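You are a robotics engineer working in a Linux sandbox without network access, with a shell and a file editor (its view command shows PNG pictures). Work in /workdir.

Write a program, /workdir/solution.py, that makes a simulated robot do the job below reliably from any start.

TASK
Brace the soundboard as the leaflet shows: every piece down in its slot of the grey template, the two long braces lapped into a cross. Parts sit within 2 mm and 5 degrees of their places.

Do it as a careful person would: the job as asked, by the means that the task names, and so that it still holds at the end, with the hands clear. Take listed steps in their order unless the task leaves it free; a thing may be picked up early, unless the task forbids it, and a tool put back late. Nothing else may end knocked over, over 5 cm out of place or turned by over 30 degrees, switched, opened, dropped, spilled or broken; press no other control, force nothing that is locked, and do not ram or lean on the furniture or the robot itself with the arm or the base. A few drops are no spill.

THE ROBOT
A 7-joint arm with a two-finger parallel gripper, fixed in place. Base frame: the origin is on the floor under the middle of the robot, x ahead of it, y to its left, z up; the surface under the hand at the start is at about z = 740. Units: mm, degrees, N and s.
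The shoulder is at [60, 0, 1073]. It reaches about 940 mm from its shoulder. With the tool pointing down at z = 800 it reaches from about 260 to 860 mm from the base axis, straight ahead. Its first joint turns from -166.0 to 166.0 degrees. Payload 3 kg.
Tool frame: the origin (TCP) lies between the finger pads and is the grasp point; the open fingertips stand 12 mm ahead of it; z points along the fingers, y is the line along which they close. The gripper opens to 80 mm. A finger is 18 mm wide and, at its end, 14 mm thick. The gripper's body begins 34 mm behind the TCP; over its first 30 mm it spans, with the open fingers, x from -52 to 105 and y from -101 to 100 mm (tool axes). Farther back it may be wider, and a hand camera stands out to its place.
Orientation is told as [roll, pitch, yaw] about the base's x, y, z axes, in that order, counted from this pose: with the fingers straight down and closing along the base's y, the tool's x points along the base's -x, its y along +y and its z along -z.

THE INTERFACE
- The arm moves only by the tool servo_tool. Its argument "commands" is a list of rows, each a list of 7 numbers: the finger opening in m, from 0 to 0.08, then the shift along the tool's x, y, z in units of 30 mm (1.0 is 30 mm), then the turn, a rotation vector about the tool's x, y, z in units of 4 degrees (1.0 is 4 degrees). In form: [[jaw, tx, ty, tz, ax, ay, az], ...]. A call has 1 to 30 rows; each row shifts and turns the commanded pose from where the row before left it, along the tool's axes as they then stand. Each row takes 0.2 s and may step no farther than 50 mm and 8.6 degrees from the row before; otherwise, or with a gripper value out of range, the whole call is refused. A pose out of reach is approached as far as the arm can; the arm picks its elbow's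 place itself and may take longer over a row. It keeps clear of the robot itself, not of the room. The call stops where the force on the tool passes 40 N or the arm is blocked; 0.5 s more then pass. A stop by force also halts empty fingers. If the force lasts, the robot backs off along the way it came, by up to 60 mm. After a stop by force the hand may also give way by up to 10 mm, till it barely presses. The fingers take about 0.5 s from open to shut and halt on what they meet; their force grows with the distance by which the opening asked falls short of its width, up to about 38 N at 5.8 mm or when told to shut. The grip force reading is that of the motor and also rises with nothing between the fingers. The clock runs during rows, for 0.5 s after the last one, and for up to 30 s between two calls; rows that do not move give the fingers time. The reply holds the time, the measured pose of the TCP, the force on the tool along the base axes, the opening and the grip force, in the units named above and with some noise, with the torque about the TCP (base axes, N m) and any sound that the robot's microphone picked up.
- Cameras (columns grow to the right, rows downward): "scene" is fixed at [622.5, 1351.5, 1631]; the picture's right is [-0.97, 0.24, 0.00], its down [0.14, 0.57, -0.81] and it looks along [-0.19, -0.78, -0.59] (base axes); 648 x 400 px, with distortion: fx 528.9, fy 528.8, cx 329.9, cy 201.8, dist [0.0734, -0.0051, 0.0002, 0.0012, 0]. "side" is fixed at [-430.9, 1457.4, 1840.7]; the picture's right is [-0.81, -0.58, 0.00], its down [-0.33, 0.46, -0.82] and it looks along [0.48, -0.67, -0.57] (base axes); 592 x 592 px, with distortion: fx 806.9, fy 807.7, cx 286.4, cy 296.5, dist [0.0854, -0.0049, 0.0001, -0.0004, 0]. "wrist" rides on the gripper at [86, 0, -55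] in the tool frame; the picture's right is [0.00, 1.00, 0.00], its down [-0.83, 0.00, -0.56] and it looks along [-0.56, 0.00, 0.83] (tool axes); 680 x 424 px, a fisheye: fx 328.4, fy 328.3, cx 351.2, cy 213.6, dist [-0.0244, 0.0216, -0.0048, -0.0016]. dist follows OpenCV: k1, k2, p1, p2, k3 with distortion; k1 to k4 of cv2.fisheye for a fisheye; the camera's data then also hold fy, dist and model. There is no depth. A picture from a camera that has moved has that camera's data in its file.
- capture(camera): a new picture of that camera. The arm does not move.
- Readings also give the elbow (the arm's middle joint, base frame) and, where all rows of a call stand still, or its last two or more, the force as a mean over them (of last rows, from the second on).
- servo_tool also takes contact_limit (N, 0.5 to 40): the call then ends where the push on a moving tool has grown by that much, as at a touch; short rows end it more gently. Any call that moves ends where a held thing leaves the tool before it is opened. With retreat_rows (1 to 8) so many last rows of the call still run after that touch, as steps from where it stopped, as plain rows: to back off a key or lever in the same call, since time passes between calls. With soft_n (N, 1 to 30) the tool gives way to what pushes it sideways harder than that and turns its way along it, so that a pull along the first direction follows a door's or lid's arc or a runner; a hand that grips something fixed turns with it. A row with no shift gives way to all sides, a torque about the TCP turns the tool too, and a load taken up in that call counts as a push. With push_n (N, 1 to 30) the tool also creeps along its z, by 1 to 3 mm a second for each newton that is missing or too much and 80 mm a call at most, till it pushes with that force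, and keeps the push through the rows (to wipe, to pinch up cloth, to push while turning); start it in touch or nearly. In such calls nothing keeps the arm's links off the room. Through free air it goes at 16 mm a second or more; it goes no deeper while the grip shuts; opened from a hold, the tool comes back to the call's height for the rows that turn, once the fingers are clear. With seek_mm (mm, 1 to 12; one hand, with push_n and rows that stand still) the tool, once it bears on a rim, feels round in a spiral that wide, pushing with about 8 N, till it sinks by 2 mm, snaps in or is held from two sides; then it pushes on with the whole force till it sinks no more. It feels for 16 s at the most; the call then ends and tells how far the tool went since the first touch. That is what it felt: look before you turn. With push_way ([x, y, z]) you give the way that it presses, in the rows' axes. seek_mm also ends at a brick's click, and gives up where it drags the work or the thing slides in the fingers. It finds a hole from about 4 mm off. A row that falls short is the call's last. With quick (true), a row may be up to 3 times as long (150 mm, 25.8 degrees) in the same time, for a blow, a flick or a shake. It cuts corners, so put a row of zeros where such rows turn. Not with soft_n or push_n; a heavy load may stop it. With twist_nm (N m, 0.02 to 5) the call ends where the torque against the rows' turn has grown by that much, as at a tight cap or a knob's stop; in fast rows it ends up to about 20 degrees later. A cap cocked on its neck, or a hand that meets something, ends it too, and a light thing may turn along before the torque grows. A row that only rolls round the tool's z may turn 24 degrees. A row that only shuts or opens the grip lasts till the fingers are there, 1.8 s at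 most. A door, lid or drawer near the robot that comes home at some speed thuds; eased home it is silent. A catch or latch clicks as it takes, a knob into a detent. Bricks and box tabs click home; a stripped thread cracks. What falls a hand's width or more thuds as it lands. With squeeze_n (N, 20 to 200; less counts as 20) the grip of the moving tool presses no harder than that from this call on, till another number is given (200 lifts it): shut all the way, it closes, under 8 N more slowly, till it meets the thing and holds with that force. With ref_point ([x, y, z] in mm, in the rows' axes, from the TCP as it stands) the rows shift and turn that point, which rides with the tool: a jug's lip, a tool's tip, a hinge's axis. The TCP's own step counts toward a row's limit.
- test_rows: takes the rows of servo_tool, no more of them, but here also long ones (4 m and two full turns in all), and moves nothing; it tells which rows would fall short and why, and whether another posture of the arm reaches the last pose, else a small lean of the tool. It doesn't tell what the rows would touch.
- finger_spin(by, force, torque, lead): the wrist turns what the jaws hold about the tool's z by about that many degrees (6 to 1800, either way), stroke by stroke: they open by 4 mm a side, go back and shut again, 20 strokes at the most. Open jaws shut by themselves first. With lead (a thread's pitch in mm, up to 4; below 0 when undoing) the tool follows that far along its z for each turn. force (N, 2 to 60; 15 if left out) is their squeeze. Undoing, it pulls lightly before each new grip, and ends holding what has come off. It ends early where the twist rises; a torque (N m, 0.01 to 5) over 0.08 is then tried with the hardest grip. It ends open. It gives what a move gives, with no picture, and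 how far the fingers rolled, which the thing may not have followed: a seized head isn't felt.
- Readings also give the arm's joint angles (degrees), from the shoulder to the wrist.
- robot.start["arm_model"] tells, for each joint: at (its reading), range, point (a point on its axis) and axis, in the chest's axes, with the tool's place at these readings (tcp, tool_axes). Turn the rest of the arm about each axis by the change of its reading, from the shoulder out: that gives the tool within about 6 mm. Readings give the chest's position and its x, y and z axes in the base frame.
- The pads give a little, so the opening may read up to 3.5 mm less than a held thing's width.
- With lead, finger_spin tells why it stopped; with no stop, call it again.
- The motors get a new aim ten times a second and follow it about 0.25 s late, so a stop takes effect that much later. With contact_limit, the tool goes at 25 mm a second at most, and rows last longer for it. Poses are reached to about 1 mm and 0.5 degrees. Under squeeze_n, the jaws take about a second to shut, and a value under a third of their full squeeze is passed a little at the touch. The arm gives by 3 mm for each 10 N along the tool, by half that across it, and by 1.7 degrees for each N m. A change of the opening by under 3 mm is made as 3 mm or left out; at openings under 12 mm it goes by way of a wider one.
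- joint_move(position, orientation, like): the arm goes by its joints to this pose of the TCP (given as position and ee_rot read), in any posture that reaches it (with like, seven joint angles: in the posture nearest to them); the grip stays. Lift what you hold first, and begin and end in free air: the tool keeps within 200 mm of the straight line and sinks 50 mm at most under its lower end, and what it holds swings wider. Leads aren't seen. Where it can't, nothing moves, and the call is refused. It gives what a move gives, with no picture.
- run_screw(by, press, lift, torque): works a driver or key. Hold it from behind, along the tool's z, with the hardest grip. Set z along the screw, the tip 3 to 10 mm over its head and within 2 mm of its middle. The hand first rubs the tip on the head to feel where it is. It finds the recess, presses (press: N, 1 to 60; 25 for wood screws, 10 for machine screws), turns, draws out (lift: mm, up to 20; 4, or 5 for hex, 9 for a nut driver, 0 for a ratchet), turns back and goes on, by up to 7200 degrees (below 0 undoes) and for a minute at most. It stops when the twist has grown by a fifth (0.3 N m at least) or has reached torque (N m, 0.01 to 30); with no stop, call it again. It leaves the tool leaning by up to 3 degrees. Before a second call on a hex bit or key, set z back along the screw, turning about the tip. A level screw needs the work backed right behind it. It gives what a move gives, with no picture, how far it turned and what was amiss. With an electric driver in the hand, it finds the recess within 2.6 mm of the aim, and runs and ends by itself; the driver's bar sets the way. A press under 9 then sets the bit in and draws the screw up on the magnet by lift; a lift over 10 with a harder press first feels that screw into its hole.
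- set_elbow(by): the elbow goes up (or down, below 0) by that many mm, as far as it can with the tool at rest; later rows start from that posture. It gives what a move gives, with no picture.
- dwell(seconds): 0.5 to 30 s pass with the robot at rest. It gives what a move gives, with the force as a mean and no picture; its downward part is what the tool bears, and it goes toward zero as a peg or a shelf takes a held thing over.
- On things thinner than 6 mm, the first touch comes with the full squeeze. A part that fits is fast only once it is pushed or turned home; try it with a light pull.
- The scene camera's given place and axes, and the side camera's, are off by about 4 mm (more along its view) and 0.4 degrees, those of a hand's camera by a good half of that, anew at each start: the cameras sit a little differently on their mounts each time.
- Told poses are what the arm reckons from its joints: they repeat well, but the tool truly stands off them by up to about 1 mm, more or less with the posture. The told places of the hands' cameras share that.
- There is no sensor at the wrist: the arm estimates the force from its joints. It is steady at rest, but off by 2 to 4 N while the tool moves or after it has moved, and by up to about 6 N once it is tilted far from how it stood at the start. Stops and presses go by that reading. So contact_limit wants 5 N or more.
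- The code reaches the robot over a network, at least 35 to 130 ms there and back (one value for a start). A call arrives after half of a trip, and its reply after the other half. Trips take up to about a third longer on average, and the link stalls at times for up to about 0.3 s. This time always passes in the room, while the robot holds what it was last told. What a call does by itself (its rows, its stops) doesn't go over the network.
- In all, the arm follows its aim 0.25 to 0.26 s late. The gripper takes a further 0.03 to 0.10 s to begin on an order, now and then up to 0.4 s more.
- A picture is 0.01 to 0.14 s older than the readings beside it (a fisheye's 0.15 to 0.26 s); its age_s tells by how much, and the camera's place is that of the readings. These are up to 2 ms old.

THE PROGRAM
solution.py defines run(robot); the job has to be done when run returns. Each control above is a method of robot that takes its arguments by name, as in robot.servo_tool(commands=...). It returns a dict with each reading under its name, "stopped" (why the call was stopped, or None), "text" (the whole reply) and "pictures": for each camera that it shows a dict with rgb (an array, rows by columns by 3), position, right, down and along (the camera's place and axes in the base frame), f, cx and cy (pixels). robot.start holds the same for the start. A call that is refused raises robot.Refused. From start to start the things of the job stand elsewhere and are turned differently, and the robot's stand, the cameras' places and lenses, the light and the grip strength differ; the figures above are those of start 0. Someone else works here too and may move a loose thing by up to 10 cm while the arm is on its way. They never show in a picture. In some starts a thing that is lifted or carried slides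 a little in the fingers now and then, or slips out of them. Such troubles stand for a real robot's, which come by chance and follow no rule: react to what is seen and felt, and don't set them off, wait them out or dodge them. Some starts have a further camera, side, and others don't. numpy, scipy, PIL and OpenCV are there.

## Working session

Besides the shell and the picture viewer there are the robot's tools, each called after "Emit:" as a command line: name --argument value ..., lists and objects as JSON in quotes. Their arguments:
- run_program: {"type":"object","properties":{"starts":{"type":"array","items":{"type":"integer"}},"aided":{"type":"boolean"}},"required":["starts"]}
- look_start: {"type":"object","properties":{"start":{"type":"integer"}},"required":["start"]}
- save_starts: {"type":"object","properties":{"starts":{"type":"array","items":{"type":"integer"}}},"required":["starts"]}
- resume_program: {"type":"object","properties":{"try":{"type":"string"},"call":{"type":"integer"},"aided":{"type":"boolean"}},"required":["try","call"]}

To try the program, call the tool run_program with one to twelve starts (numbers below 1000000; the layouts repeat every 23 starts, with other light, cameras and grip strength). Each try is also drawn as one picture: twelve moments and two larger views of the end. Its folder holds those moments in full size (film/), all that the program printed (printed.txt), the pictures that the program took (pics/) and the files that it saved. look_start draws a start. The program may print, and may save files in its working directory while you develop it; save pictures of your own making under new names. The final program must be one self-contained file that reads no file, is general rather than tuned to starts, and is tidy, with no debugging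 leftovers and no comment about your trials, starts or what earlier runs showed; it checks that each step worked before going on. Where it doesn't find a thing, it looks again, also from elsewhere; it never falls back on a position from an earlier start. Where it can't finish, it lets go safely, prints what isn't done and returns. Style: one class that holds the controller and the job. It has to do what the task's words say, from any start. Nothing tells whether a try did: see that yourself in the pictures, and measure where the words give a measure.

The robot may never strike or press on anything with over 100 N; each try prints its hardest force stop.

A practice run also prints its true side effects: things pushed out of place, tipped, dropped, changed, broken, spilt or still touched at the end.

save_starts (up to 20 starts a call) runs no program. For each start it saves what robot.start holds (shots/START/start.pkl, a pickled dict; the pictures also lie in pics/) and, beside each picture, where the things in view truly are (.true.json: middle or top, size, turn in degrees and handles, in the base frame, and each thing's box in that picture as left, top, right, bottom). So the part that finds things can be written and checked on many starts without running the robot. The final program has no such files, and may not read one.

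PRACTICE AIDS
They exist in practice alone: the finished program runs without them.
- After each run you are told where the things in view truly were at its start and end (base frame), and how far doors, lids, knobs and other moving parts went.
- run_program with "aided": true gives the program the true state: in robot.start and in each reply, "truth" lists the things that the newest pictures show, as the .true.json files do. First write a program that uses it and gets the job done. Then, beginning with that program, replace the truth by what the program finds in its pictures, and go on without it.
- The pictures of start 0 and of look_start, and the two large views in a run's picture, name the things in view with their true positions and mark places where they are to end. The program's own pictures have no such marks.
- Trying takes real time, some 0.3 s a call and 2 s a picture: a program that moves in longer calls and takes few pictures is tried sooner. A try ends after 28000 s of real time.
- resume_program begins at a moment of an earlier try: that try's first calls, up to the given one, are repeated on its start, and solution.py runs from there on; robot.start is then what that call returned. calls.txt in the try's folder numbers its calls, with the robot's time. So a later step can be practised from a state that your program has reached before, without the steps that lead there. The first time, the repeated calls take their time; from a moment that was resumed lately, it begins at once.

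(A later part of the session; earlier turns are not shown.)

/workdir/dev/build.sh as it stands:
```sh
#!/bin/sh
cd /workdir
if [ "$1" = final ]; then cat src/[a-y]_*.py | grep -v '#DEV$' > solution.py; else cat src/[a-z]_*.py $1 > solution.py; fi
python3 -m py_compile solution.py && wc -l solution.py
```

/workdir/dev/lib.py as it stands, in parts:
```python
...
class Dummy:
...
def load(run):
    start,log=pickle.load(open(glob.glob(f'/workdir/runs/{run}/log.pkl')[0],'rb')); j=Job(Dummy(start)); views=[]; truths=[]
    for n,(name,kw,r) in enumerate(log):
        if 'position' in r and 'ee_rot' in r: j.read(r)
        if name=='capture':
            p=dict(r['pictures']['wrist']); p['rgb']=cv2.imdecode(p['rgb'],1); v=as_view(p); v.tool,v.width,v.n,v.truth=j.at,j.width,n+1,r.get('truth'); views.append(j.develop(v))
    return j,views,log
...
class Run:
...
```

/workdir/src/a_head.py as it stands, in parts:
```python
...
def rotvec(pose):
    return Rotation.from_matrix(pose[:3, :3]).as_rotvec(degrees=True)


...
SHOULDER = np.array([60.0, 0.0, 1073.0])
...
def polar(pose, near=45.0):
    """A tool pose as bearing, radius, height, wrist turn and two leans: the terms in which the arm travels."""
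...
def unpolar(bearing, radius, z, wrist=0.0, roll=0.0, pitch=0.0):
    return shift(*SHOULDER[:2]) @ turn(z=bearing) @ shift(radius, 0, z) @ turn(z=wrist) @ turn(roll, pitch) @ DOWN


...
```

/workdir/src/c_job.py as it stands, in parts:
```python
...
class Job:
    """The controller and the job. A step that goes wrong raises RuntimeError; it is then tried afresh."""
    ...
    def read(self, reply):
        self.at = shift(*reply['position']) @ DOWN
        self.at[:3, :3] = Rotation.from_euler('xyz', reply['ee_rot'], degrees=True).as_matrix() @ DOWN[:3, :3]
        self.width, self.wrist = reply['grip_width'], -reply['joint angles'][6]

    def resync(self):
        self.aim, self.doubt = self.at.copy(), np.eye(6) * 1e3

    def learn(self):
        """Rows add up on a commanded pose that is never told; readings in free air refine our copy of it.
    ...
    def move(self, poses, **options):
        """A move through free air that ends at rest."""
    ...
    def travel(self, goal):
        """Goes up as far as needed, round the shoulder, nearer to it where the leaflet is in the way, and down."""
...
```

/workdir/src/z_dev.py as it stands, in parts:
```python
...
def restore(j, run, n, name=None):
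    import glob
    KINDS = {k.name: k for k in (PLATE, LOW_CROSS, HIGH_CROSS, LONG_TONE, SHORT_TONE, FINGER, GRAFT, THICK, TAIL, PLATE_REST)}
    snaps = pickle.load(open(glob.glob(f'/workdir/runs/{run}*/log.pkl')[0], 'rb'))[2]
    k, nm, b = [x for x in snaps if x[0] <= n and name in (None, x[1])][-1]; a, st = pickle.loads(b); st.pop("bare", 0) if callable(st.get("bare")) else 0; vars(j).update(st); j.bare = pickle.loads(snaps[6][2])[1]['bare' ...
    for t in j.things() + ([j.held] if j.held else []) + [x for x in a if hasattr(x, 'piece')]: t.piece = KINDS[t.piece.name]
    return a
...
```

```bash
cd /workdir; sed -n 261,500p src/e_work.py; cat src/z_dev.py
```

```text
        def crowding(angle):
            way = (frame @ turn(z=angle))[:3, 0] * 30
            crowded = np.mean([floor(room + way * share) > room[:, 2] - 2 for share in (0.3, 0.6, 1)])
            return crowded + 0.15 * topples * abs(np.sin(np.radians(angle))) + self.overboard(shift(*way) @ frame) + self.chance(0.1), way

        way = min(map(crowding, range(0, 360, 30)), key=lambda option: option[0])[1]
        tools = [(hold.cost + abs(pitch) / 4 + abs(edge) / 3, hold.frame @ turn(z=yaw) @ turn(y=pitch) @ shift(edge, 0, 12) @ DOWN)
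                 for hold in self.holds(thing) for yaw in range(0, 360, 15) for pitch, edge in ((0, 0), (0, 6), (20, -9), (-20, 9))]
        tools.sort(key=lambda option: option[0] + self.effort(option[1]) / 50 + self.chance(3))
        tool = next((tool for _, tool in tools if all(self.workable(shift(*way * share) @ tool, 0, floor, -1) for share in (0, 0.3, 0.6, 1))), None)
        if tool is None:
            return False
        tool = self.sight(thing, tool, side_view, floor)
        self.set_jaw(0)
        above = tool @ shift(z=-8)
        self.move(line(self.aim, above, 10))
        self.trim(above, np.zeros(3), (1, 1, 0.4))
        self.send(line(self.aim, self.aim @ shift(z=8), 2), contact_limit=12)
        note('   drag', way, polar(self.at), REC.log[-1][2]['force'])  #DEV
        self.send(line(self.aim, shift(*way) @ self.aim, 3), contact_limit=20)
        note('   dragged', REC.log[-1][2]['force'])  #DEV
        self.move(line(self.aim, self.aim @ shift(z=-25), 6))
        thing.pose = shift(*way) @ thing.pose
        return True

    def aim_at_slot(self, index, seat):
        """Holds the piece beside its slot and measures both in one picture. Gives the seat, or None if the piece slid."""
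        piece = self.held.piece
        view = self.look(self.hover_pose(seat))
        held = SimpleNamespace(piece=piece, pose=self.at @ self.grip)
        open_view = self.open_view(view)
        pose = fit_piece(piece, held.pose, [open_view], [4, 1, 2, 0.3, 2, 1], (16, 10, 6, 3, 2))
        toe = np.array([np.sign(self.grip[0, 0]) * piece.length / 2, 0, 3])
        slide = inv(held.pose) @ pose
        note('   in hand', carry(slide, toe) - toe, rotvec(slide), agreement(piece, pose, [open_view]))  #DEV
        if norm(carry(slide, toe) - toe) > 2.8 or norm(rotvec(slide)) > 2.8:
            return None
        held.pose = fit_piece(piece, held.pose, [open_view], [1, 1, 0.05, 0.05, 0.03, 1], (6, 4, 2, 2))
        if agreement(piece, held.pose, [open_view]) < 0.5:
            return None
        self.grip = inv(self.at) @ held.pose
        view = masked(view, [shape for thing in self.things() + [held] for shape in outlines(thing.piece, thing.pose, view)], 3)
        others = [i for i in self.empty_slots() if i != index]
        board, _ = fit_slots(view, self.board, [index] + others, [1.5, 1.5, 0.3, 0.05, 0.05, 0.4], (8, 5, 3))
        board, share = fit_slots(view, board, [index], [0.3, 0.3, 0.01, 0.01, 0.01, 0.1], (3, 2, 2))
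        note('   grip', self.grip[:3, 3], 'slot', (inv(seat) @ board @ inv(self.board) @ seat)[:3, 3], heading(inv(self.board) @ board), share)  #DEV
        if share < 0.3:
            raise RuntimeError(f'the slot of the {piece.name} was not made out')
        return board @ inv(self.board) @ seat

    def insert(self, index, seat):
        """Dips the piece's nearer end into the slot, slides it up to the slot's end and lowers the rest after it.

        The lapped brace has no play lengthwise and goes straight down. Tells whether the piece went in.
        """
        piece = self.held.piece
        lapped = piece is HIGH_CROSS
        toe = np.sign(self.grip[0, 0]) * piece.length / 2
        give = 0 if lapped else np.sign(toe)
        back = give * (2.4 if piece is PLATE else 1.4)
        tilt = np.sign(toe) * max(np.degrees(3.5 / piece.length), 1.0 if lapped else 1.3, 4 * (piece is PLATE))
        bottom = max(0, SLOT_DEPTH + 12 - self.grip[2, 3])          # the fingertips may meet the template first
        above = SLOT_DEPTH + 2 + 3 * lapped
        guide = carry(self.grip, (LAP + (toe - LAP) / 3 if lapped else toe, 0, 0))

        def tool(x, y, z, tilted):
            return seat @ shift(x + toe, y, z) @ turn(y=tilt * tilted) @ shift(-toe) @ inv(self.grip)

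        self.move(line(self.aim, tool(0, 0, 21, 0), 8))
        tries = [(0, 0), (0, 0.5), (0, -0.5), (0.7, 0), (-0.7, 0), (0, 0), (0.7, 0.5), (-0.7, -0.5), (0.7, -0.5), (-0.7, 0.5),
                 (0, 1.0), (0, -1.0), (1.4, 0), (-1.4, 0)]
        for x, y in tries:
            start = tool(x - back, y, above, 1)
            self.move(line(self.aim, start, 5), contact_limit=14)
            self.trim(start, guide, (0.22 if lapped else 0.6, 0.17, 0.7))
            offset = shift(*(self.aim - start)[:3, 3])
            stages = [self.aim] + [offset @ stage for stage in (
                tool(x - back, y, 2, 1), tool(x + 0.9 * give, y, 2, 1), tool(x + 0.9 * give, y, bottom, 0),
                tool(x + 0.3 * give, y, bottom - 1.5, 0))]
            self.send([pose for a, b in zip(stages, stages[1:]) for pose in line(a, b, 1.5)] + stages[-1:], contact_limit=14)
            height = carry(inv(seat) @ self.at, self.grip[:3, 3] * [0, 0, 1])[2]
            note('   tap', x, y, height - bottom, (inv(seat) @ self.at @ self.grip)[:2, 3], rotvec(inv(seat) @ self.at @ self.grip), REC.log[-1][2]['force'])  #DEV
            if height < bottom + 0.42 * (SLOT_DEPTH - bottom):
                return True
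            self.move(line(self.aim, shift(z=above + 2 - height) @ self.aim, 4))
        return False

    def rub_home(self, thing):
        """Presses both ends of the plate with the open fingertips, and rubs it into its slot if it rides on the rim.

        Tells whether the fingertips then rest on the template.
        """
        slot = self.slot(0)
        level = min((slot @ shift(z=SLOT_DEPTH + 12) @ turn(z=yaw) @ DOWN for yaw in (90, -90)), key=self.effort)
        pressed = shift(z=-1.5) @ level
        self.travel(shift(z=16) @ level)
        self.send(line(self.aim, pressed, 2.5) + [pressed] * 2)
        note('   pressed', self.at[2, 3] - level[2, 3], REC.log[-1][2]['force'])  #DEV
        if self.at[2, 3] > level[2, 3] + 1.5:
            home = shift(*(slot - thing.pose)[:2, 3]) @ pressed
            spiral = [shift(angle / 5 * np.cos(angle), angle / 5 * np.sin(angle)) @ home for angle in np.arange(0, 19, 0.5)]
            self.send(line(pressed, home, 1) + spiral + line(spiral[-1], pressed, 1), contact_limit=22)
            note('   rubbed', self.at[2, 3] - level[2, 3], REC.log[-1][2]['force'])  #DEV
        flush = self.at[2, 3] < level[2, 3] + 1.5
        self.move(line(self.aim, shift(z=20) @ self.aim, 6))
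        return flush

    def check(self, index):
        """Looks whether a piece lies in its slot with both ends down; one that rides on the rim counts as loose."""
        piece, slot = STEPS[index][0], self.slot(index)
        self.seated.pop(index, None)
        thing = SimpleNamespace(piece=piece, pose=slot, views=[])
        self.loose.append(thing)
        if self.inspect(thing):
            ends = carry(inv(slot) @ thing.pose, rectangle(piece.length, 0))[:, 2]
            note('   ends', ends[:2], (inv(slot) @ thing.pose)[:2, 3])  #DEV
            if self.rub_home(thing) if piece is PLATE else ends.max() < 2.5 and norm((thing.pose - slot)[:2, 3]) < 1.9:
                self.forget(thing)
                self.seated[index] = SimpleNamespace(piece=piece, pose=slot)
        return index in self.seated

    def recover(self):
        """Frees the hand after a trouble, and looks for a piece that it lost."""
        lost = (self.at @ self.grip)[:3, 3] if self.held and self.width < 3 else None
        if lost is not None:
            self.held = None
        if not self.held:
            self.set_jaw(max(self.width + 5, self.jaw, 12.5))
        self.send(line(self.aim, shift(z=30) @ self.aim, 8) + [shift(z=30) @ self.aim])
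        self.resync()
        if lost is not None:
            self.drops.append(lost)
            self.search(lost)

    # ------------------------------------------------------------ the steps

    def attempt(self, index):
        """Brings a step's piece one stage nearer to its slot."""
        if self.held:
            self.lay_down(self.parking_place(index))
        if self.restless and self.is_missing(STEPS[index][0]) and self.check(index):
            return
        thing = self.choose(index)
        side_view = self.inspect(thing)
        if side_view is None:
            self.refuted.append(self.middle(thing))
            self.search(self.middle(thing))
            return
        roomy, tight, walls = self.terrain(self.things(thing), 2.4), self.terrain(self.things(thing), 1), self.terrain([])
        floor = tight if self.chance(1) > 0.5 else roomy
        if abs(thing.pose[2, 1]) > 0.7 and self.stand_up(thing, side_view, floor):
            return
        usual = self.usual_grasp(index, thing.pose, floor, walls)
        grasp = usual or self.any_grasp(thing, floor) or self.any_grasp(thing, tight)
        if not usual and (grasp is None or grasp.shallow) and self.drag_clear(thing, side_view, tight):
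            return
        if grasp is None:
            raise RuntimeError(f'the {thing.piece.name} lies where the hand cannot take it')
        self.pick(thing, grasp, side_view, floor)
        seat = self.seat_for(index, self.grip, walls) if usual else None
        if seat is not None:
            seat = self.aim_at_slot(index, seat)
        if seat is not None and self.insert(index, seat):
            self.let_go()
            if not self.check(index) and self.is_missing(thing.piece):
                self.search(seat[:3, 3])
                self.restless = True

    def persist(self, step, done, tries, trouble):
        """Repeats a step until it is done, freeing the hand after each trouble."""
        upset = self.restless = False
        for count in range(tries):
            if done():
                return
            self.restless = self.restless or upset or count > 2
            try:
                if upset:
                    self.recover()
                upset = False
                step()
            except RuntimeError as error:
                trouble, upset = error, True
        if not done():
            raise RuntimeError(trouble)

    def seat_pieces(self):
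        for index in self.empty_slots():
            trouble = f'the {STEPS[index][0].name} did not go into its slot'
            self.persist(lambda: self.attempt(index), lambda: index in self.seated, 24, trouble)

    def review(self):
        """Looks over the whole board, and closely at each piece that does not show clearly in its slot."""
        self.jaw = 80.0
        facing = heading(self.aim @ DOWN)
        poses = [self.vantage(carry(self.board, (x, 0, 0)), [facing], 150, 25) for x in (-110, 70)]
        views = [self.look(pose) for pose in poses if pose is not None]
        for index, thing in sorted(self.seated.items())[1:]:          # the sunken plate cannot have been dislodged
            del self.seated[index]
            scores = [agreement(thing.piece, thing.pose, [self.open_view(view, thing)]) for view in views]
            note('   review', index, np.array(scores))  #DEV
            self.seated[index] = thing
            if max(scores, default=0) < 0.55:
                self.check(index)

    def withdraw(self):
        """Puts down whatever the hand still holds and takes it clear of the work."""
        with suppress(RuntimeError):
            self.recover()
            if self.held:
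                self.lay_down(self.parking_place(self.empty_slots()[0]))
        with suppress(RuntimeError):
            if self.held:
                self.send(line(self.aim, at_height(self.aim, self.table), 4), contact_limit=8)
                self.let_go()
        with suppress(RuntimeError):
            bearing, radius, _, wrist, _, _ = polar(self.aim, self.wrist)
            self.travel(unpolar(bearing, min(radius, 520), self.table + 260, np.clip(wrist, -90, 160)))

    def run(self):
        try:
            self.persist(self.get_bearings, lambda: self.bench is not None, 3, None)
            self.seat_pieces()
            with suppress(RuntimeError):
                self.review()
            self.seat_pieces()
        except RuntimeError as error:
            print(f'Not finished: {error}. Not in their slots:', ', '.join(STEPS[i][0].name for i in self.empty_slots()))
        self.withdraw()


def run(robot):
    Job(robot).run()


import pickle, time, traceback
class Recorder:
    def __init__(s, robot):
        s.robot, s.start, s.Refused, s.log = robot, robot.start, robot.Refused, []
    def __getattr__(s, name):
        def call(**kw):
            r = getattr(s.robot, name)(**kw)
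            q = {k: v for k, v in r.items() if k != 'text'}
            if q.get('pictures'):
                q['pictures'] = {n: dict(p, rgb=None) for n, p in q['pictures'].items()}
            s.log.append((name, kw, q))
            if r['stopped']: note('   stop:', r['stopped'][:90], 'z=%.1f w=%.1f' % (r['position'][2], r['grip_width']), r['force'])
            return r
        return call
NOTES, SNAPS = [], []
def note(*a): NOTES.append('%d ' % len(REC.log) + ' '.join(str(np.round(x, 2)) if isinstance(x, (float, np.ndarray, np.floating)) else str(x) for x in a))
def brief(x):
    if isinstance(x, np.ndarray) and x.shape == (4, 4): return '(%.1f %.1f %.1f %.1f)' % (*x[:3, 3], heading(x))
    if hasattr(x, 'piece'): return x.piece.name + brief(x.pose) + ('%.2f' % x.score if hasattr(x, 'score') else '')
    if isinstance(x, (int, bool, float, np.bool_)) or x is None: return str(x)
    return '.'
def traced(name):
    f = getattr(Job, name)
    def g(self, *a):
        SNAPS.append((len(REC.log), name, pickle.dumps(([x for x in a if not hasattr(x, 'rgb') and not callable(x)] if name != 'find_pieces' else list(a[1:]), {k: v for k, v in vars(self).items() if k != 'robot' and (k != 'bare' or len(SNAPS) < 7)}))))
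        try: r = f(self, *a)
        except RuntimeError as e:
            if name in ('attempt', 'get_bearings', 'recover'): note(name, 'TROUBLE', e)
            raise
        if name not in ('attempt',): note(name, *[brief(x) for x in a], '->', brief(r))
        if name == 'find_pieces': note('   missing', [p.name for p in self.missing()])
        return r
    setattr(Job, name, g)
for _n in 'attempt get_bearings recover find_pieces feel_template inspect any_grasp drag_clear stand_up pick lay_down aim_at_slot insert check'.split(): traced(_n)
def restore(j, run, n, name=None):
    import glob
    KINDS = {k.name: k for k in (PLATE, LOW_CROSS, HIGH_CROSS, LONG_TONE, SHORT_TONE, FINGER, GRAFT, THICK, TAIL, PLATE_REST)}
    snaps = pickle.load(open(glob.glob(f'/workdir/runs/{run}*/log.pkl')[0], 'rb'))[2]
    k, nm, b = [x for x in snaps if x[0] <= n and name in (None, x[1])][-1]; a, st = pickle.loads(b); st.pop("bare", 0) if callable(st.get("bare")) else 0; vars(j).update(st); j.bare = pickle.loads(snaps[6][2])[1]['bare']
    for t in j.things() + ([j.held] if j.held else []) + [x for x in a if hasattr(x, 'piece')]: t.piece = KINDS[t.piece.name]
    return a
def run(robot):
    global REC
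    np.set_printoptions(suppress=True, linewidth=200, precision=2)
    REC = Recorder(robot); j = Job(REC); t = time.process_time()
    try: DEV(j) if 'DEV' in globals() else j.run()
    except Exception: print(traceback.format_exc()[-900:])
    print('calls', len(REC.log), 'cpu %.0f' % (time.process_time() - t), 'seated', len(j.seated))
    pickle.dump((dict(robot.start, pictures=None), REC.log, SNAPS), open('log.pkl', 'wb')); open('trace.txt', 'w').write('\n'.join(NOTES) + '\n')
```

```bash
cd /workdir; cat src/b_fit.py; cat dev/lib.py; cat dev/exp11.py; cat dev/exp12.py
```

```text
def cross_section(view, image, points, along, outward, steps):
    """The image across each of a model's edge points, from inside out: the points' pixels, the way out, the values."""
    pixels = project(view, points)
    tangent = project(view, points + 0.2 * along) - pixels
    tangent /= norm(tangent, axis=1)[:, None] + 1e-9
    normal = tangent[:, ::-1] * [-1, 1]
    normal *= np.sign(((project(view, points + 0.2 * outward) - pixels) * normal).sum(1))[:, None]
    spots = pixels[:, None] + steps[:, None] * normal[:, None]
    return pixels, normal, sum(sample(image, spots + side * tangent[:, None]) for side in (-0.6, 0.6)) / 2


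def strongest(response, reach):
    """For rows sampled each half pixel from -reach to reach: the offset and height of the best peak near the middle."""
    steps, rows = np.linspace(-reach, reach, response.shape[1])[1:-1], np.arange(len(response))
    before, middle, after = response[:, :-2], response[:, 1:-1], response[:, 2:]
    peaks = np.where((middle >= before) & (middle > after), middle, 0)
    best = (np.minimum(peaks, 1) * np.exp(-(steps / reach) ** 2 / 2)).argmax(1)
    before, middle, after = before[rows, best], middle[rows, best], after[rows, best]
    return steps[best] + np.clip(0.25 * (before - after) / (before - 2 * middle + after - 1e-9), -0.5, 0.5), peaks[rows, best]


def beside(image, pixels, normal, offset, distances):
    return sample(image, pixels[:, None] + np.add.outer(offset, distances)[..., None] * normal[:, None]).T


def edges_at(view, pixels, normal, offset, good):
    visible = beside(view.clear, pixels, normal, 0 * offset, [-2, 2]).all(0)
    found = good & visible & beside(view.clear, pixels, normal, offset, [-2, 2]).all(0)
    return SimpleNamespace(view=view, visible=visible, found=found, offset=offset, normal=normal[found],
                           pixels=(pixels + offset[:, None] * normal)[found])


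def find_edges(view, image, points, along, outward, reach):
    """Looks across a piece's edges for where the image drops from 1 to 0, then for the steepest change of colour there."""
    pixels, normal, values = cross_section(view, image, points, along, outward, np.arange(-reach - 3.5, reach + 3.6, 0.5))
    taps = np.arange(-2.5, 2.6, 0.5)
    offset, drop = strongest(sliding_window_view(values, len(taps), axis=1) @ (-taps * np.exp(-taps ** 2 / 2)), reach + 1)
    inside, outside = beside(view.light, pixels, normal, offset, [-1.5, 1.5])
    offset -= 0.6 * np.clip(inside - outside, -1.5, 1.5)        # blur lets the brighter side's colour reach farther
    colours = beside(view.rgb, pixels, normal, offset, np.arange(-3.5, 3.6, 0.5))
    slope = norm(colours[:, 4:] - colours[:, :-4], axis=0).T
    offset += strongest(slope / (slope.max(1, keepdims=True) + 1), 2.5)[0] * (slope.max(1) > slope[:, [0, -1]].max(1))
    return edges_at(view, pixels, normal, offset, drop > 0.4)


def misfit(view, points, edges):
    return ((project(view, points[edges.found]) - edges.pixels) * edges.normal).sum(1)


def settle(errors, guess, spread, tolerance):
    """One robust least-squares step for parameters that are expected within spread of zero."""
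    base = errors(guess)
    if len(base) < 4:
        return guess
    slopes = np.array([(errors(guess + 0.01 * unit) - base) / 0.01 for unit in np.eye(len(guess))]).T
    prior = 1 / np.square(spread)
    step = np.zeros(len(guess))
    for _ in range(6):
        weighted = slopes.T / (1 + ((base + slopes @ step) / tolerance) ** 2) ** 2
        step = -np.linalg.solve(weighted @ slopes + np.diag(prior), weighted @ base + prior * guess)
    return guess + step


def contour(piece, pose, view):
    """The piece's edge points that bound it in this view, with their directions and the way out."""
    sight = carry(inv(pose), view.pose[:3, 3]) - piece.points
    first, second = (sight * piece.first).sum(1), (sight * piece.second).sum(1)
    slant = norm(np.cross(sight, piece.along), axis=1) / norm(sight, axis=1)
    keep = (first * second < 0) & (slant > 0.35) & (carry(pose, piece.points)[:, 2] > view.floor)
    axes = pose[:3, :3].T
    return piece.points[keep], piece.along[keep] @ axes, (piece.first + piece.second)[keep] @ axes


def trace(piece, pose, views, reach):
    for view in views:
        points, along, outward = contour(piece, pose, view)
        if len(points):
            yield points, find_edges(view, getattr(view, piece.tone), carry(pose, points), along, outward, reach)


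def fit_piece(piece, pose, views, spread, reaches=(10, 6, 3, 2)):
    """Moves a piece's pose onto its outlines in the views; spread is the play along and about its level axes."""
    frame = shift(*carry(pose, [0, 0, piece.height / 2])) @ turn(z=heading(pose))
    local = inv(frame) @ pose
    change = np.zeros(6)
    for reach in reaches:
        traced = list(trace(piece, frame @ nudge(change) @ local, views, reach))

        def errors(six):
            moved = frame @ nudge(six) @ local
            return np.concatenate([[]] + [misfit(edges.view, carry(moved, points), edges) for points, edges in traced])

        change = settle(errors, change, spread, 0.5 * reach)
    return frame @ nudge(change) @ local


def agreement(piece, pose, views):
    """How much of the piece's outline the views bear out, from 0 to 1. Its ends and its notch count extra."""
    places, hits, total = [[]], [[]], 0
    for points, edges in trace(piece, pose, views, 3):
        total += len(points)
        places.append(points[edges.visible, 0])
        hits.append((edges.found * np.exp(-(edges.offset / 1.5) ** 2))[edges.visible])
    x, hits = np.concatenate(places), np.concatenate(hits)
    if len(hits) < 8:
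        return 0.0
    parts = [x < 0.5 - piece.length / 2, x > piece.length / 2 - 0.5, abs(x - 35) < 3.5]
    score = 0.55 * hits.mean() + sum(0.15 * hits[part if part.any() else slice(None)].mean() for part in parts)
    return score * min(1.0, 0.3 + 2 * len(hits) / total)


def filling(piece, pose, views):
    """How much of the piece's inside has its tone in the views, from 0 to 1."""
    inside = carry(pose, piece.points * [0.92, 0.6, 0.85] + [0, 0, 1])
    hits = [[0.5]]
    for view in views:
        pixels = project(view, inside)[None]
        toned = (sample(getattr(view, piece.tone), pixels) > 0.33) & (sample(view.painted, pixels) == 0)
        hits.append(toned[(sample(view.clear, pixels) > 0) & (inside[:, 2] > view.floor)])
    return np.concatenate(hits).mean()


def slot_edges(slots):
    """Points along the rims of these slots, their directions and the way out of the slot."""
    rims = [carry(shift(x, y, -SLOT_DEPTH) @ turn(z=yaw), slot_rim(piece)) for piece, x, y, yaw in (STEPS[i] for i in slots)]
    points, along = (np.vstack(part) for part in zip(*[subdivide(rim, 1.5) for rim in rims]))
    keep = np.hypot(points[:, 0], points[:, 1]) > 8
    return points[keep], along[keep], np.cross(along[keep], [0, 0, 1])


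def trace_slots(view, board, slots, reach):
    """Finds the slots' rims as the passage from the floor, over the dark wall where that shows, to the template."""
    points, along, outward = slot_edges(slots)
    world, axes = carry(board, points), board[:3, :3].T
    taps = np.arange(-3, 3.1, 0.5)
    pixels, normal, values = cross_section(view, view.rgb, world, along @ axes, outward @ axes,
                                           np.arange(-reach - 3, reach + 3.1, 0.5))
    wall = np.maximum(((pixels - project(view, world - [0, 0, SLOT_DEPTH])) * normal).sum(1), 0)
    floor = ndtr(-(taps + wall[:, None]) / 1.05)
    top = ndtr(taps / 1.05) + 0.3 * (ndtr(-taps / 1.05) - floor)
    basis = np.linalg.qr(np.dstack([top, floor + 1e-6]))[0]
    windows = sliding_window_view(values.astype(float), len(taps), axis=1)
    left = (windows ** 2).sum((2, 3)) - ((windows @ basis[:, None]) ** 2).sum((2, 3))
    contrast = windows.var(3).sum(2) * len(taps)
    grey_outside = beside(view.wood, pixels, normal, np.zeros(len(points)), np.arange(-reach, reach + 0.1, 0.5) + 3).T < 0.35
    offset, match = strongest((1 - (left + 100) / (contrast + 1)) * grey_outside, reach)
    return points, edges_at(view, pixels, normal, offset, match > 0.8)


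def hull_of(points):
    return flat(hull(points[:, :2]), points[:, 2].max())


def shows(view, point):
    u, v = project(view, point)
    return 0 < u < view.clear.shape[1] and 0 < v < view.clear.shape[0]


def outlines(piece, pose, view):
    return [hull(project(view, carry(pose, chunk))) for chunk in chunks(piece)]


def masked(view, shapes, margin=2):
    """A copy of the view in which these polygons of pixels are left out."""
    hidden = np.zeros_like(view.clear)
    for shape in shapes:
        paint(hidden, shape, 1)
    hidden = cv2.dilate(hidden, np.ones((2 * margin + 1,) * 2, np.uint8))
    return SimpleNamespace(**{**vars(view), 'clear': view.clear & (1 - hidden)})


def seen_from_above(views, name, grid):
    """One layer for each view: its map of that name on a grid of points, NaN where it shows nothing."""
    layers = []
    for view in views:
        pixels = project(view, grid)
        known = (sample(view.clear, pixels) > 0) & (norm(grid - view.pose[:3, 3], axis=2) < 620)
        layers.append(np.where(known, sample(getattr(view, name), pixels), np.nan))
    return np.array(layers)


def streaks(evidence, grid):
    """The blobs of a map, alone and joined across unknown cells, each as its middle, its direction and its length."""
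    solid = (evidence > 0.55).astype(np.uint8)
    solid = cv2.morphologyEx(solid, cv2.MORPH_OPEN, np.ones((2, 2), np.uint8), anchor=(0, 0)) & solid
    bridges = cv2.dilate(solid, np.ones((13, 13), np.uint8)) & np.isnan(evidence)
    blobs = {}
    for cells in (solid, solid | bridges):
        _, labels, boxes, _ = cv2.connectedComponentsWithStats(cells)
        for label, (x, y, width, height, _) in list(enumerate(boxes))[1:]:
            box = np.s_[y:y + height, x:x + width]
            points = grid[box][(labels[box] == label) & (solid[box] > 0), :2]
            if 20 < len(points) < 4000:
                blobs[points.tobytes()] = points
    for points in blobs.values():
        middle = points.mean(0)
        way = np.linalg.svd(points - middle, full_matrices=False)[2][0]
        along = (points - middle) @ way
        yield middle + way * (along.max() + along.min()) / 2, way, np.ptp(along) + 2


def fit_slots(view, board, slots, spread, reaches):
    """The board's pose as this one view has it, turned about the first of the slots, and the share of rim found."""
    pivot = board @ shift(*STEPS[slots[0]][1:3])
    local, change = inv(pivot) @ board, np.zeros(6)
    for reach in reaches:
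        points, edges = trace_slots(view, pivot @ nudge(change) @ local, slots, reach)

        def errors(six):
            return misfit(view, carry(pivot @ nudge(six) @ local, points), edges)

        change = settle(errors, change, spread, 0.4 * reach)
    return pivot @ nudge(change) @ local, (abs(errors(change)) < 1).sum() / (edges.visible.sum() + 5)
import sys,pickle,time,glob,json
exec(''.join(open(f).read() for f in sorted(glob.glob('/workdir/src/[a-y]_*.py'))))
np.set_printoptions(suppress=True, linewidth=200, precision=2)
class Dummy:
    def __init__(s,start): s.start=start
def load(run):
    start,log=pickle.load(open(glob.glob(f'/workdir/runs/{run}/log.pkl')[0],'rb')); j=Job(Dummy(start)); views=[]; truths=[]
    for n,(name,kw,r) in enumerate(log):
        if 'position' in r and 'ee_rot' in r: j.read(r)
        if name=='capture':
            p=dict(r['pictures']['wrist']); p['rgb']=cv2.imdecode(p['rgb'],1); v=as_view(p); v.tool,v.width,v.n,v.truth=j.at,j.width,n+1,r.get('truth'); views.append(j.develop(v))
    return j,views,log
def dots(im,px,col,k=1):
    for p in px:
        x,y=int(round((p[0]+.5)*k-.5)),int(round((p[1]+.5)*k-.5))
        if 0<=x<im.shape[1] and 0<=y<im.shape[0]: im[y,x]=col
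def sheet(ims,n,name='a'):
    ims=list(ims)
    while len(ims)%n: ims.append(0*ims[0])
    cv2.imwrite(f'/workdir/view/{name}.png',np.vstack([np.hstack(ims[i:i+n]) for i in range(0,len(ims),n)])[...,::-1])
def grey(m,lo=-.3,hi=1.3): return np.dstack([np.clip((m-lo)/(hi-lo)*255,0,255).astype(np.uint8)]*3)
RUNS={'009_start2':(452.9,261.7,-45),'009_start0':(405,214,-90),'009_start14':(523,261.7,-45),'009_start8':(505,15.3,-90),'009_start5':(593.5,261.7,-45),'009_start19':(487.7,297,-45)}
def calibrated(run):
    import os
    j,V,log=load(run); f=f'/workdir/dev/cal_{run}.pkl'
    if os.path.exists(f): j.board,j.mount=pickle.load(open(f,'rb'))
    else:
        b=RUNS[run]; j.board=shift(b[0],b[1],760)@turn(z=b[2]); j.learn_colours(V[1]); V=[j.develop(v) for v in V]
        j.fit_board(V[1:2],[9,9,9,3]+[1e-3]*6,(5,4,3,2)); U=V[1:2]+V[11:]
        q=j.fit_board(U,[9,9,9,3,3,3,3,.5,.5,.5],(12,10,8,6,4)); U=V[1:]; q=j.fit_board(U,[9,9,9,3,3,3,3,.5,.5,.5],(4,3,3,2,2)); dz=760-j.board[2,3]
        j.board=shift(z=dz)@j.board; j.mount=inv(U[0].told)@shift(z=dz)@U[0].told@j.mount
        print(run,q,dz,j.board[:3,3],heading(j.board),j.mount[:3,3],rotvec(j.mount))
        pickle.dump((j.board,j.mount),open(f,'wb'))
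    j.develop(V[1]); j.learn_colours(V[1]); V=[j.develop(v) for v in V]
    T={(t['name'],tuple(t['centre'])):t for v in V for t in (v.truth or [])}
    return j,V,[T[k] for k in sorted(T)]
NAMES={'dark bridge plate':'bridge plate','flat neck graft':'neck graft'}
def compare(j,T):
    for th in j.loose:
        c=carry(th.pose,[0,0,th.piece.height/2]); t=min(T,key=lambda t:norm(np.array(t['centre'])-c))
        yaw=t['yaw']-(90 if 'plate' in t['name'] else 0); m=360/len(th.piece.twins)
        print('   %-28s %.2f %s d=%s dyaw=%.1f up=%.2f'%(th.piece.name,th.score,'' if NAMES.get(t['name'],t['name'])==th.piece.name else 'WRONG '+t['name'],c-t['centre'],(heading(th.pose)-yaw+m/2)%m-m/2,th.pose[2,2]))
    print('   missing',[p.name for p in j.missing()])
def note(*a): print(*[np.round(x,2) if isinstance(x,(float,np.ndarray,np.floating)) else x for x in a])
def brief(x): return x.piece.name+str(x.pose[:3,3])+' %.1f %.2f'%(heading(x.pose),x.score)
KINDS={k.name:k for k in (PLATE,LOW_CROSS,HIGH_CROSS,LONG_TONE,SHORT_TONE,FINGER,GRAFT,THICK,TAIL,PLATE_REST)}
class Run:
    def __init__(s,name):
        s.dir=glob.glob(f'/workdir/runs/{name}*')[0]; s.start,s.log,s.snaps=pickle.load(open(s.dir+'/log.pkl','rb'))
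    def job(s,n,name=None):
        """state at the last traced entry at or before call n"""
        k,nm,b=[x for x in s.snaps if x[0]<=n and name in (None,x[1])][-1]; a,st=pickle.loads(b); j=Job(Dummy(s.start)); vars(j).update(st)
        if 'bare' not in st: j.bare=pickle.loads(s.snaps[min(6,len(s.snaps)-1)][2])[1]['bare']
        for t in j.things()+([j.held] if j.held else [])+[x for x in a if hasattr(x,'piece')]: t.piece=KINDS[t.piece.name]
        return j,a
    def view(s,j,n):
        r=s.log[n-1][2]; p=dict(r['pictures']['wrist']); p['rgb']=cv2.imread(sorted(glob.glob(s.dir+'/pics/*_wrist.png'),key=lambda f:int(f.split('/')[-1].split('_')[0]))[s.shots().index(n)-len(s.shots())])[...,::-1].copy()
        j.read(([s.start]+[x[2] for x in s.log[:n] if 'ee_rot' in x[2]])[-1]); v=as_view(p); v.tool,v.width,v.truth=j.at,j.width,r.get('truth'); return j.develop(v)
    def shots(s,a=0,b=1e9): return [i+1 for i,x in enumerate(s.log) if x[0]=='capture' and a<=i+1<=b]
def overlay(v,items,k=2,box=None,dim=True):
    im=v.lens['rgb'].copy()
    if dim: im[v.clear==0]=im[v.clear==0]*.6
    im=cv2.resize(im,None,fx=k,fy=k,interpolation=cv2.INTER_CUBIC)
    for pts,col in items: dots(im,project(v,pts),col,k)
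    return im if box is None else im[box[1]*k:box[3]*k,box[0]*k:box[2]*k]
def layout(i):
    b,T,L=pickle.load(open('/workdir/dev/layouts2.pkl','rb'))[i]; j=Job(Dummy({'position':[400,0,1000],'ee_rot':[0,0,0],'grip_width':80,'joint angles':[0]*7})); j.board=b; j.leaflet=L if i!=12 else b@shift(0,250,-20)
    for t in T:
        nm=NAMES.get(t['name'],t['name'])
        if nm in KINDS: j.loose.append(SimpleNamespace(piece=KINDS[nm],pose=shift(*t['centre'][:2],t['foot_top_z'][0])@turn(z=t['yaw']-90*('plate' in nm))))
    j.clutter=[SimpleNamespace(piece=PLATE_REST,pose=at_height(t.pose,740)) for t in j.loose if t.piece is PLATE]
    return j
def replay(R,name,lo=0,hi=1e9):
    """calls each traced entry of a method again on its logged pictures; moves do nothing"""
    for k,nm,b in R.snaps:
        if nm!=name or not lo<=k<=hi: continue
        j,a=R.job(k,name); shots=iter(R.shots(k+1))
        j.look=lambda pose=None,j=j,shots=shots: R.view(j,next(shots)); j.search=lambda p: None
        if name=='inspect': a=[min(j.loose,key=lambda t:norm(t.pose-a[0].pose))]
        print(k,end=' ')
        try: yield j,a,getattr(j,name)(*a)
        except RuntimeError as e: print(e)
def DEV(j):
    rng=np.random.default_rng(int(abs(j.at[0,3]*100+j.at[1,3]*10))+SEED); armed=[False]; move=Job.move; travel=Job.travel
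    def dropping(self,poses,**o):
        if not (self.held and armed[0] and len(poses)>12 and self.aim[2,3]<900 and not o): return move(self,poses,**o)
        armed[0]=False; k=int(rng.integers(4,len(poses))); a=max(0,k-20)
        if a: self.send(poses[:a])
        part=(poses+poses[-1:]*3)[a:k+3]; steps=[inv(p)@q for p,q in zip([self.aim]+part,part)]
        rows=[[(0 if i<len(part)-3 else self.width+14)/1000,*(s[:3,3]/30).tolist(),*(rotvec(s)/4).tolist()] for i,s in enumerate(steps)]
        self.read(self.robot.servo_tool(commands=rows)); self.resync(); self.set_jaw(0)
        raise RuntimeError(f'the {self.held.piece.name} slipped (test)')
    Job.move=dropping
    j.persist(j.get_bearings, lambda: j.bench is not None, 3, None)
    for i in range(14):
        armed[0]=True; n=len(REC.log)
        try: j.persist(lambda: j.attempt(i), lambda: i in j.seated, 10, 'no')
        except RuntimeError as e:
            print('FAILED',i,n,e); note('FAILED',i); armed[0]=False
            if i<2: return
            j.recover()
            if j.held: j.lay_down(j.parking_place(i))
SEED=0
def DEV(j):
    at,w=j.at,j.width; restore(j,'028_start101',226,'recover'); j.at,j.width=at,w; j.resync(); j.drops=[]
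    j.recover(); j.persist(lambda: j.attempt(7), lambda: 7 in j.seated, 8, 'no')
```

```bash
cd /workdir; awk '$1>=560 && $1<=680' runs/030_start104/trace.txt | cut -c1-220 | head -70; cat dev/sum.py
```

```text
578 find_pieces . . 720 -> None
578    missing ['bottom-notched cross brace']
586 find_pieces . . 240 -> None
586    missing ['bottom-notched cross brace']
594 find_pieces . . 240 -> None
594    missing ['bottom-notched cross brace']
602 find_pieces . . 240 -> None
602    missing []
604    side bottom-notched cross brace(533.0 250.7 763.5 17.4)0.42
604 inspect bottom-notched cross brace(532.7 250.6 763.3 17.5)0.56 -> None
612 find_pieces . . 240 -> None
612    missing ['bottom-notched cross brace']
614    side bottom-notched cross brace(417.1 402.5 753.5 -89.9)0.11
614 inspect bottom-notched cross brace(417.6 402.7 755.0 -90.0) -> None
614 check 2 -> False
632 find_pieces . . 720 -> None
632    missing ['bottom-notched cross brace']
640 find_pieces . . 240 -> None
640    missing []
642    side bottom-notched cross brace(532.7 250.7 763.5 17.4)0.41
642 inspect bottom-notched cross brace(532.9 250.7 763.2 17.4)0.61 -> None
650 find_pieces . . 240 -> None
650    missing ['bottom-notched cross brace']
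652    side bottom-notched cross brace(416.9 402.9 752.8 -90.0)0.13
652 inspect bottom-notched cross brace(417.6 402.7 755.0 -90.0) -> None
652 check 2 -> False
657    short [ 123.4  -109.54   -0.4    -0.06   -0.22  -30.2 ] [  33.5   315.27 1059.6     0.1    -0.2    -0.1 ] 299.37
658    short [ 123.4  -109.84   -0.4     0.01   -0.14  -30.3 ] [  33.45  315.1  1059.6     0.05   -0.1    -0.1 ] 299.37
658 attempt TROUBLE the arm fell short of a pose
660 recover -> None
662    side bottom-notched cross brace(417.6 402.7 754.8 -90.0)0.00
662 inspect bottom-notched cross brace(417.6 402.7 755.0 -90.0) -> None
662 check 2 -> False
667    short [ 123.7  -109.14   -0.1    -0.13   -0.15  -30.2 ] [  33.53  315.74 1059.9     0.07   -0.2    -0.  ] 299.37
668    short [ 123.6  -108.94   -0.3    -0.14   -0.01  -30.2 ] [  33.57  315.76 1059.7     0.03   -0.1     0.1 ] 299.37
668 attempt TROUBLE the arm fell short of a pose
670 recover -> None
672    side bottom-notched cross brace(417.6 402.7 754.9 -90.0)0.00
672 inspect bottom-notched cross brace(417.6 402.7 755.0 -90.0) -> None
672 check 2 -> False
677    short [ 123.9  -109.84    0.2     0.09   -0.35  -30.5 ] [  33.4   315.52 1060.2    -0.1    -0.2    -0.3 ] 299.37
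678    short [ 123.9  -110.04    0.4     0.16   -0.28  -30.5 ] [  33.37  315.41 1060.4    -0.07   -0.1    -0.3 ] 299.37
678 attempt TROUBLE the arm fell short of a pose
678 FAILED 2
680 recover -> None
"""short account of runs: true end errors against the program's own slots, and troubles"""
exec(open('/workdir/dev/lib.py').read())
import re
for d in sorted(glob.glob('/workdir/runs/'+sys.argv[1]+'*')):
    T=open(d+'/trace.txt').read().replace('top-notched cross brace','X1').replace('bottom-notched cross brace','X2').replace('finger brace','F').split('\n'); out=[]
    for l in T:
        n=l.split(' ')[0]
        if 'TROUBLE' in l: out.append(n+'!'+l.split('TROUBLE ')[1].replace('the ','').replace(' out of fingers','')[:34])
        elif 'FAILED' in l: out.append('\n  '+l)
        elif ' lay_down' in l: out.append(n+' park')
        elif ' stand_up' in l: out.append(n+' standup'+l[-5:].strip()[0])
        elif ' drag_clear' in l: out.append(n+' drag'+l[-5:].strip()[0])
        elif ' any_grasp' in l: out.append(n+' any')
        elif 'aim_at_slot' in l and l.endswith('None'): out.append(n+' slid')
        elif ' inspect' in l and l.endswith('None'): out.append(n+' gone:'+l.split()[2][:5])
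        elif ' insert' in l and l.endswith('False'): out.append(n+' NOT IN')
        elif ' check' in l and l.endswith('False'): out.append(n+' CHECK'+l.split()[2])
        elif ' missing [\'' in l: out.append(n+' miss'+l.split('missing')[1][:22])
        elif ' short [' in l: out.append(n+' short')
        elif ' rubbed' in l: out.append(n+' rub'+l.split()[2])
        elif 'passed its limit' in l: out.append(n+' FORCE')
    out=[o.replace(' slipped (test)','*').replace('standup','su') for o in out if not o.endswith(' any') and not o.endswith(' park')][:70]
    print(d.split('/')[-1],'taps',sum(' tap ' in l for l in T),'picks',sum(' pick ' in l for l in T),':','; '.join(out))
```

```bash
cd /workdir; cat > dev/t39.py <<'E'
exec(open('/workdir/dev/lib.py').read())
R=Run(sys.argv[1]); lo,hi=map(int,sys.argv[2:4]); j=Job(Dummy(R.start))
for n in range(lo,hi+1):
    nm,kw,r=R.log[n-1]
    if 'ee_rot' in r and nm!='capture':
        j.read(r); print(n,len(kw.get('commands',[])),np.round(polar(j.at,j.wrist),0),np.round(r['joint angles']),np.round(r['elbow']),r['grip_width'],(r['stopped'] or '')[:40])
E
python3 dev/t39.py 030_start104 648 690; grep -n "^657\|^ *657" runs/030_start104/calls.txt | head
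```

```text
649 17 [ 27. 533. 854. -82.   0.   0.] [ 88.  36. -60. 128.  49.  43.  49.] [ 139.  219. 1302.] 79.9 
651 12 [ 48. 538. 837. -48.   0.  -0.] [ 99.  32. -49. 127.  42.  37.  20.] [  88.  222. 1311.] 79.9 
653 20 [  -8.  316. 1060.    0.    0.    0.] [ 131.   53. -143.  157.   30.   72.  -27.] [ -42.  191. 1317.] 79.9 
655 10 [  28.  316. 1060.    0.   -0.   -0.] [ 128.   92. -125.  152.   59.  108.  -56.] [ -83.  291. 1109.] 79.9 
657 10 [  33.  315. 1060.    0.   -0.   -0.] [ 129.   99. -126.  151.   62.  114.  -59.] [ -90.  290. 1072.] 79.9 
658 6 [  33.  315. 1060.    0.   -0.   -0.] [ 129.   99. -126.  151.   62.  114.  -59.] [ -90.  290. 1073.] 79.9 
659 3 [  33.  315. 1060.    0.   -0.   -0.] [ 129.   99. -126.  151.   62.  114.  -59.] [ -90.  290. 1073.] 79.9 
660 7 [  33.  315. 1090.    0.   -0.   -0.] [ 128.   95. -130.  148.   57.  114.  -59.] [ -88.  290. 1100.] 79.9 
661 24 [ 48. 539. 835. 131.  -0.  -0.] [ 124.   81.  -82.  123.   86.   79. -178.] [ -45.  307. 1113.] 79.9 
663 29 [  -8.  315. 1062.   -0.   -0.   -0.] [ 100.   82. -126.  153.   54.   98.  -50.] [  72.  314. 1164.] 79.9 
665 10 [  28.  316. 1060.    0.   -0.    0.] [ 128.   92. -125.  152.   59.  108.  -56.] [ -81.  293. 1107.] 79.9 
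667 10 [  34.  316. 1060.    0.   -0.   -0.] [ 129.   99. -126.  151.   62.  114.  -59.] [ -89.  291. 1072.] 79.9 
668 6 [  34.  316. 1060.    0.   -0.    0.] [ 129.   99. -126.  151.   62.  114.  -59.] [ -89.  290. 1073.] 79.9 
669 3 [  34.  316. 1060.    0.   -0.    0.] [ 129.   99. -126.  151.   62.  114.  -59.] [ -89.  290. 1073.] 79.9 
670 7 [  34.  316. 1090.    0.    0.    0.] [ 128.   94. -130.  148.   57.  114.  -59.] [ -87.  290. 1101.] 79.9 
671 24 [ 48. 539. 836. 132.  -0.  -0.] [ 124.   82.  -83.  123.   87.   80. -178.] [ -45.  307. 1107.] 79.9 
673 29 [  -8.  315. 1061.   -0.    0.   -0.] [  99.   83. -126.  153.   54.   99.  -51.] [  76.  314. 1161.] 79.9 
675 10 [  28.  316. 1060.    0.   -0.   -0.] [ 128.   92. -125.  152.   59.  107.  -56.] [ -84.  291. 1110.] 79.9 
677 10 [  33.  316. 1060.   -0.   -0.   -0.] [ 129.   99. -126.  151.   62.  114.  -59.] [ -89.  291. 1072.] 79.9 
678 6 [  33.  315. 1060.   -0.   -0.   -0.] [ 129.   99. -126.  151.   62.  114.  -59.] [ -89.  291. 1073.] 79.9 
679 3 [  33.  315. 1060.   -0.   -0.   -0.] [ 129.   99. -126.  151.   62.  114.  -59.] [ -89.  291. 1073.] 79.9 
680 7 [  33.  315. 1090.   -0.   -0.   -0.] [ 128.   95. -130.  148.   57.  114.  -58.] [ -88.  290. 1099.] 79.9 
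681 11 [  -8.  317. 1060.    0.    0.    0.] [ 105.   75. -127.  153.   50.   92.  -46.] [  49.  300. 1203.] 79.9 
683 10 [  28.  316. 1060.   -0.   -0.   -0.] [ 129.   91. -125.  152.   59.  107.  -55.] [ -87.  289. 1113.] 79.9 
685 10 [  34.  317. 1060.    0.   -0.   -0.] [ 129.   99. -126.  151.   62.  114.  -59.] [ -90.  290. 1071.] 79.9 
686 6 [  34.  316. 1060.    0.   -0.   -0.] [ 129.   99. -126.  151.   62.  114.  -59.] [ -90.  290. 1072.] 79.9 
687 3 [  34.  316. 1060.    0.   -0.   -0.] [ 129.   99. -126.  151.   62.  114.  -59.] [ -90.  290. 1072.] 79.9 
688 7 [  34.  316. 1090.    0.   -0.   -0.] [ 128.   95. -130.  148.   57.  114.  -58.] [ -89.  290. 1100.] 79.9 
689 20 [  37.  348. 1051.   13.   -0.    0.] [ 129.   99. -122.  147.   66.  114.  -71.] [ -87.  292. 1069.] 79.9 
690 6 [  37.  348. 1051.   13.   -0.    0.] [ 129.   99. -122.  147.   66.  114.  -71.] [ -87.  292. 1070.] 79.9 
657:657 1357.2 s servo_tool
```

```bash
cd /workdir; cat > dev/t40.py <<'E'
exec(open('/workdir/dev/lib.py').read())
import os
for pat in sys.argv[1:]:
  for d in sorted(glob.glob('/workdir/runs/'+pat+'*')):
    if not os.path.exists(d+'/log.pkl'): continue
    start,log=pickle.load(open(d+'/log.pkl','rb'))[:2]
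    J=np.array([r['joint angles']+r['elbow']+r['position'] for _,_,r in log if 'joint angles' in r])
    # swivel angle
    S=SHOULDER; E=J[:,7:10]-S; P=J[:,10:13]+[0,0,207]-S; u=P/norm(P,axis=1)[:,None]; side=np.cross([0,0,1],u); side/=norm(side,axis=1)[:,None]; up=np.cross(u,side)
    sw=np.degrees(np.arctan2((E*side).sum(1),(E*up).sum(1)))
    print(d.split('/')[-1],len(J),'swivel',np.round(np.percentile(sw,[0,5,50,95,100])),'elbow z min',J[:,9].min(),'|',np.round(sw[::len(sw)//12]))
print([ (a['at'],a['range']) for a in start['arm_model']['joints']] if 'joints' in start['arm_model'] else start['arm_model'])
E
python3 dev/t40.py 025 028 030
```

```text
025_start72 371 swivel [-29. -13.   4.  22.  66.] elbow z min 1086.8 | [-1.  2.  6.  1. 15. -7. -9.  4.  2. 34. 17. -1. -3.]
025_start76 321 swivel [-51. -23.  -9.   3.  19.] elbow z min 1104.0 | [  2.  -4. -21. -10.  -9. -11. -21.  -6.  -9.   3. -22. -16. -13.]
025_start77 418 swivel [-54. -17.  -4.   7.  28.] elbow z min 1046.9 | [  1.  -2. -11.  10. -15. -21.  -4.  13.  -2.  -4.  -3.  -5.  -5.]
025_start82 400 swivel [-22.  -7.   6.  30.  38.] elbow z min 1074.0 | [-4.  5. -7.  9.  2. -2.  6.  7. 25. 10.  6. 13. 13.]
025_start84 342 swivel [-94. -13.   8.  37.  64.] elbow z min 1033.0 | [-2.  2. -6.  4. 11. 63. 21. 36. -7.  7. 26. 20.  0.]
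028_start101 772 swivel [-77. -20.   2.  12.  77.] elbow z min 1089.0 | [-0.  4. -0.  6.  4.  8. 77.  4. -3. -0.  2.  5.  9.]
028_start102 301 swivel [-40. -32. -11.  -1.  17.] elbow z min 1098.9 | [  2.  -1.   4. -32. -10. -21.  -3. -11.  -3. -21. -11. -11.   5.]
028_start103 367 swivel [-23.  -9.   6.  26.  34.] elbow z min 1083.9 | [ 0. -1.  6.  9. -6. -5. -3.  8.  4. 21. 20. 26.  8.]
028_start93 320 swivel [-25. -11.   7.  18.  34.] elbow z min 1069.9 | [-3. 16. 11. -4.  6. 15. 16.  7.  2. -4.  1. 11.  6.]
028_start94 342 swivel [-28.  -7.   7.  28.  42.] elbow z min 1124.0 | [-7.  8.  3. 40.  8. -7. 14. 24.  7.  8.  9. 39.  1.]
028_start96 317 swivel [-31.  -6.   8.  32.  47.] elbow z min 1078.0 | [-11.  -6.   8.  10.  -4.  20.  -0.   7.  13.  29.  23.  28.   1.]
028_start98 336 swivel [-74. -53.   2.  25.  47.] elbow z min 1046.9 | [  5. -56. -23. -10.   9.   2.   3.   0.  -7.  -5.  12.  12.]
030_start104 1062 swivel [-91. -23.  15. 100. 102.] elbow z min 1058.2 | [  2.  -8.  -3.   5. -46.  95.  93.  93. 100.  93.  -7.  -7.  -7.]
030_start108 910 swivel [-59. -39.  -7.  20.  35.] elbow z min 1058.0 | [  1.  -4.  -7.   0.  -8.  -7. -11. -29.  -9. -50. -27. -29. -26.]
030_start109 378 swivel [-44. -15.   2.  42.  46.] elbow z min 1132.9 | [ -5.  16.  28.  -9.  21.   8.  -8. -28.  20.  32.  -3.   1.   5.]
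030_start110 670 swivel [-29. -11.   3.  23.  33.] elbow z min 1117.0 | [ -8.  19.   3.  -3.   3.   9.  12.  18. -11.  -8.  -0.   4.   7.]
{'at': [79.06, -2.12, 1.07, 119.88, -0.23, 62.35, 79.99], 'range': [[-164.0, 164.0], [-99.0, 99.0], [-164.0, 164.0], [6.0, 174.0], [-164.0, 164.0], [-33.0, 179.0], [-209.0, 119.0]], 'point': [[60.0, 0.0, 0.0], [60.0, 0.0, 0.0], [57.8, -11.5, 315.8], [71.9, 69.8, 318.8], [136.8, 442.4, 213.0], [136.8, 442.4, 213.0], [152.1, 528.8, 105.8]], 'axis': [[0.0, 0.0, 1.0], [-0.9818, 0.1898, 0.0], [-0.007, -0.0363, 0.9993], [-0.9852, 0.1714, -0.0007], [0.1519, 0.8717, -0.4658], [-0.9855, 0.1695, -0.0042], [0.0038, -0.0026, -1.0]], 'slides': [False, False, False, False, False, False, False], 'tcp': [152.5, 528.6, 5.8], 'tool_axes': [[-1.0, -0.0043, -0.0038], [-0.0043, 1.0, -0.0026], [0.0038, -0.0026, -1.0]]}
```

```bash
cd /workdir; cat > dev/exp13.py <<'E'
def DEV(j):
    at,w=j.at,j.width; restore(j,'030_start104',652,'check'); j.at,j.width=at,w; j.resync()
    def show(tag):
        r=REC.log[-1][2]; print(tag, np.round(polar(j.at,j.wrist),1), np.round(r['joint angles']), np.round(r['elbow']), r['clock'], r['stopped'])
    j.move([j.aim]); show('start')
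    for k in range(2):
        r=j.robot.robot.set_elbow(by=400); print(r['text'][:300]); REC.log.append(('set_elbow',{},r)); j.read(r); show('elbow')
        print(j.learn(), (inv(j.aim)@j.at)[:3,3], rotvec(inv(j.aim)@j.at))
    j.move([j.aim]); show('still'); print((inv(j.aim)@j.at)[:3,3])
    for b,w in [(70,0),(70,170),(20,170),(20,-100),(70,-100),(70,190),(0,0)]:
        j.travel(unpolar(b,400,1000,w)); show('go')
E
dev/build.sh dev/exp13.py
```

```text
1598 solution.py
```

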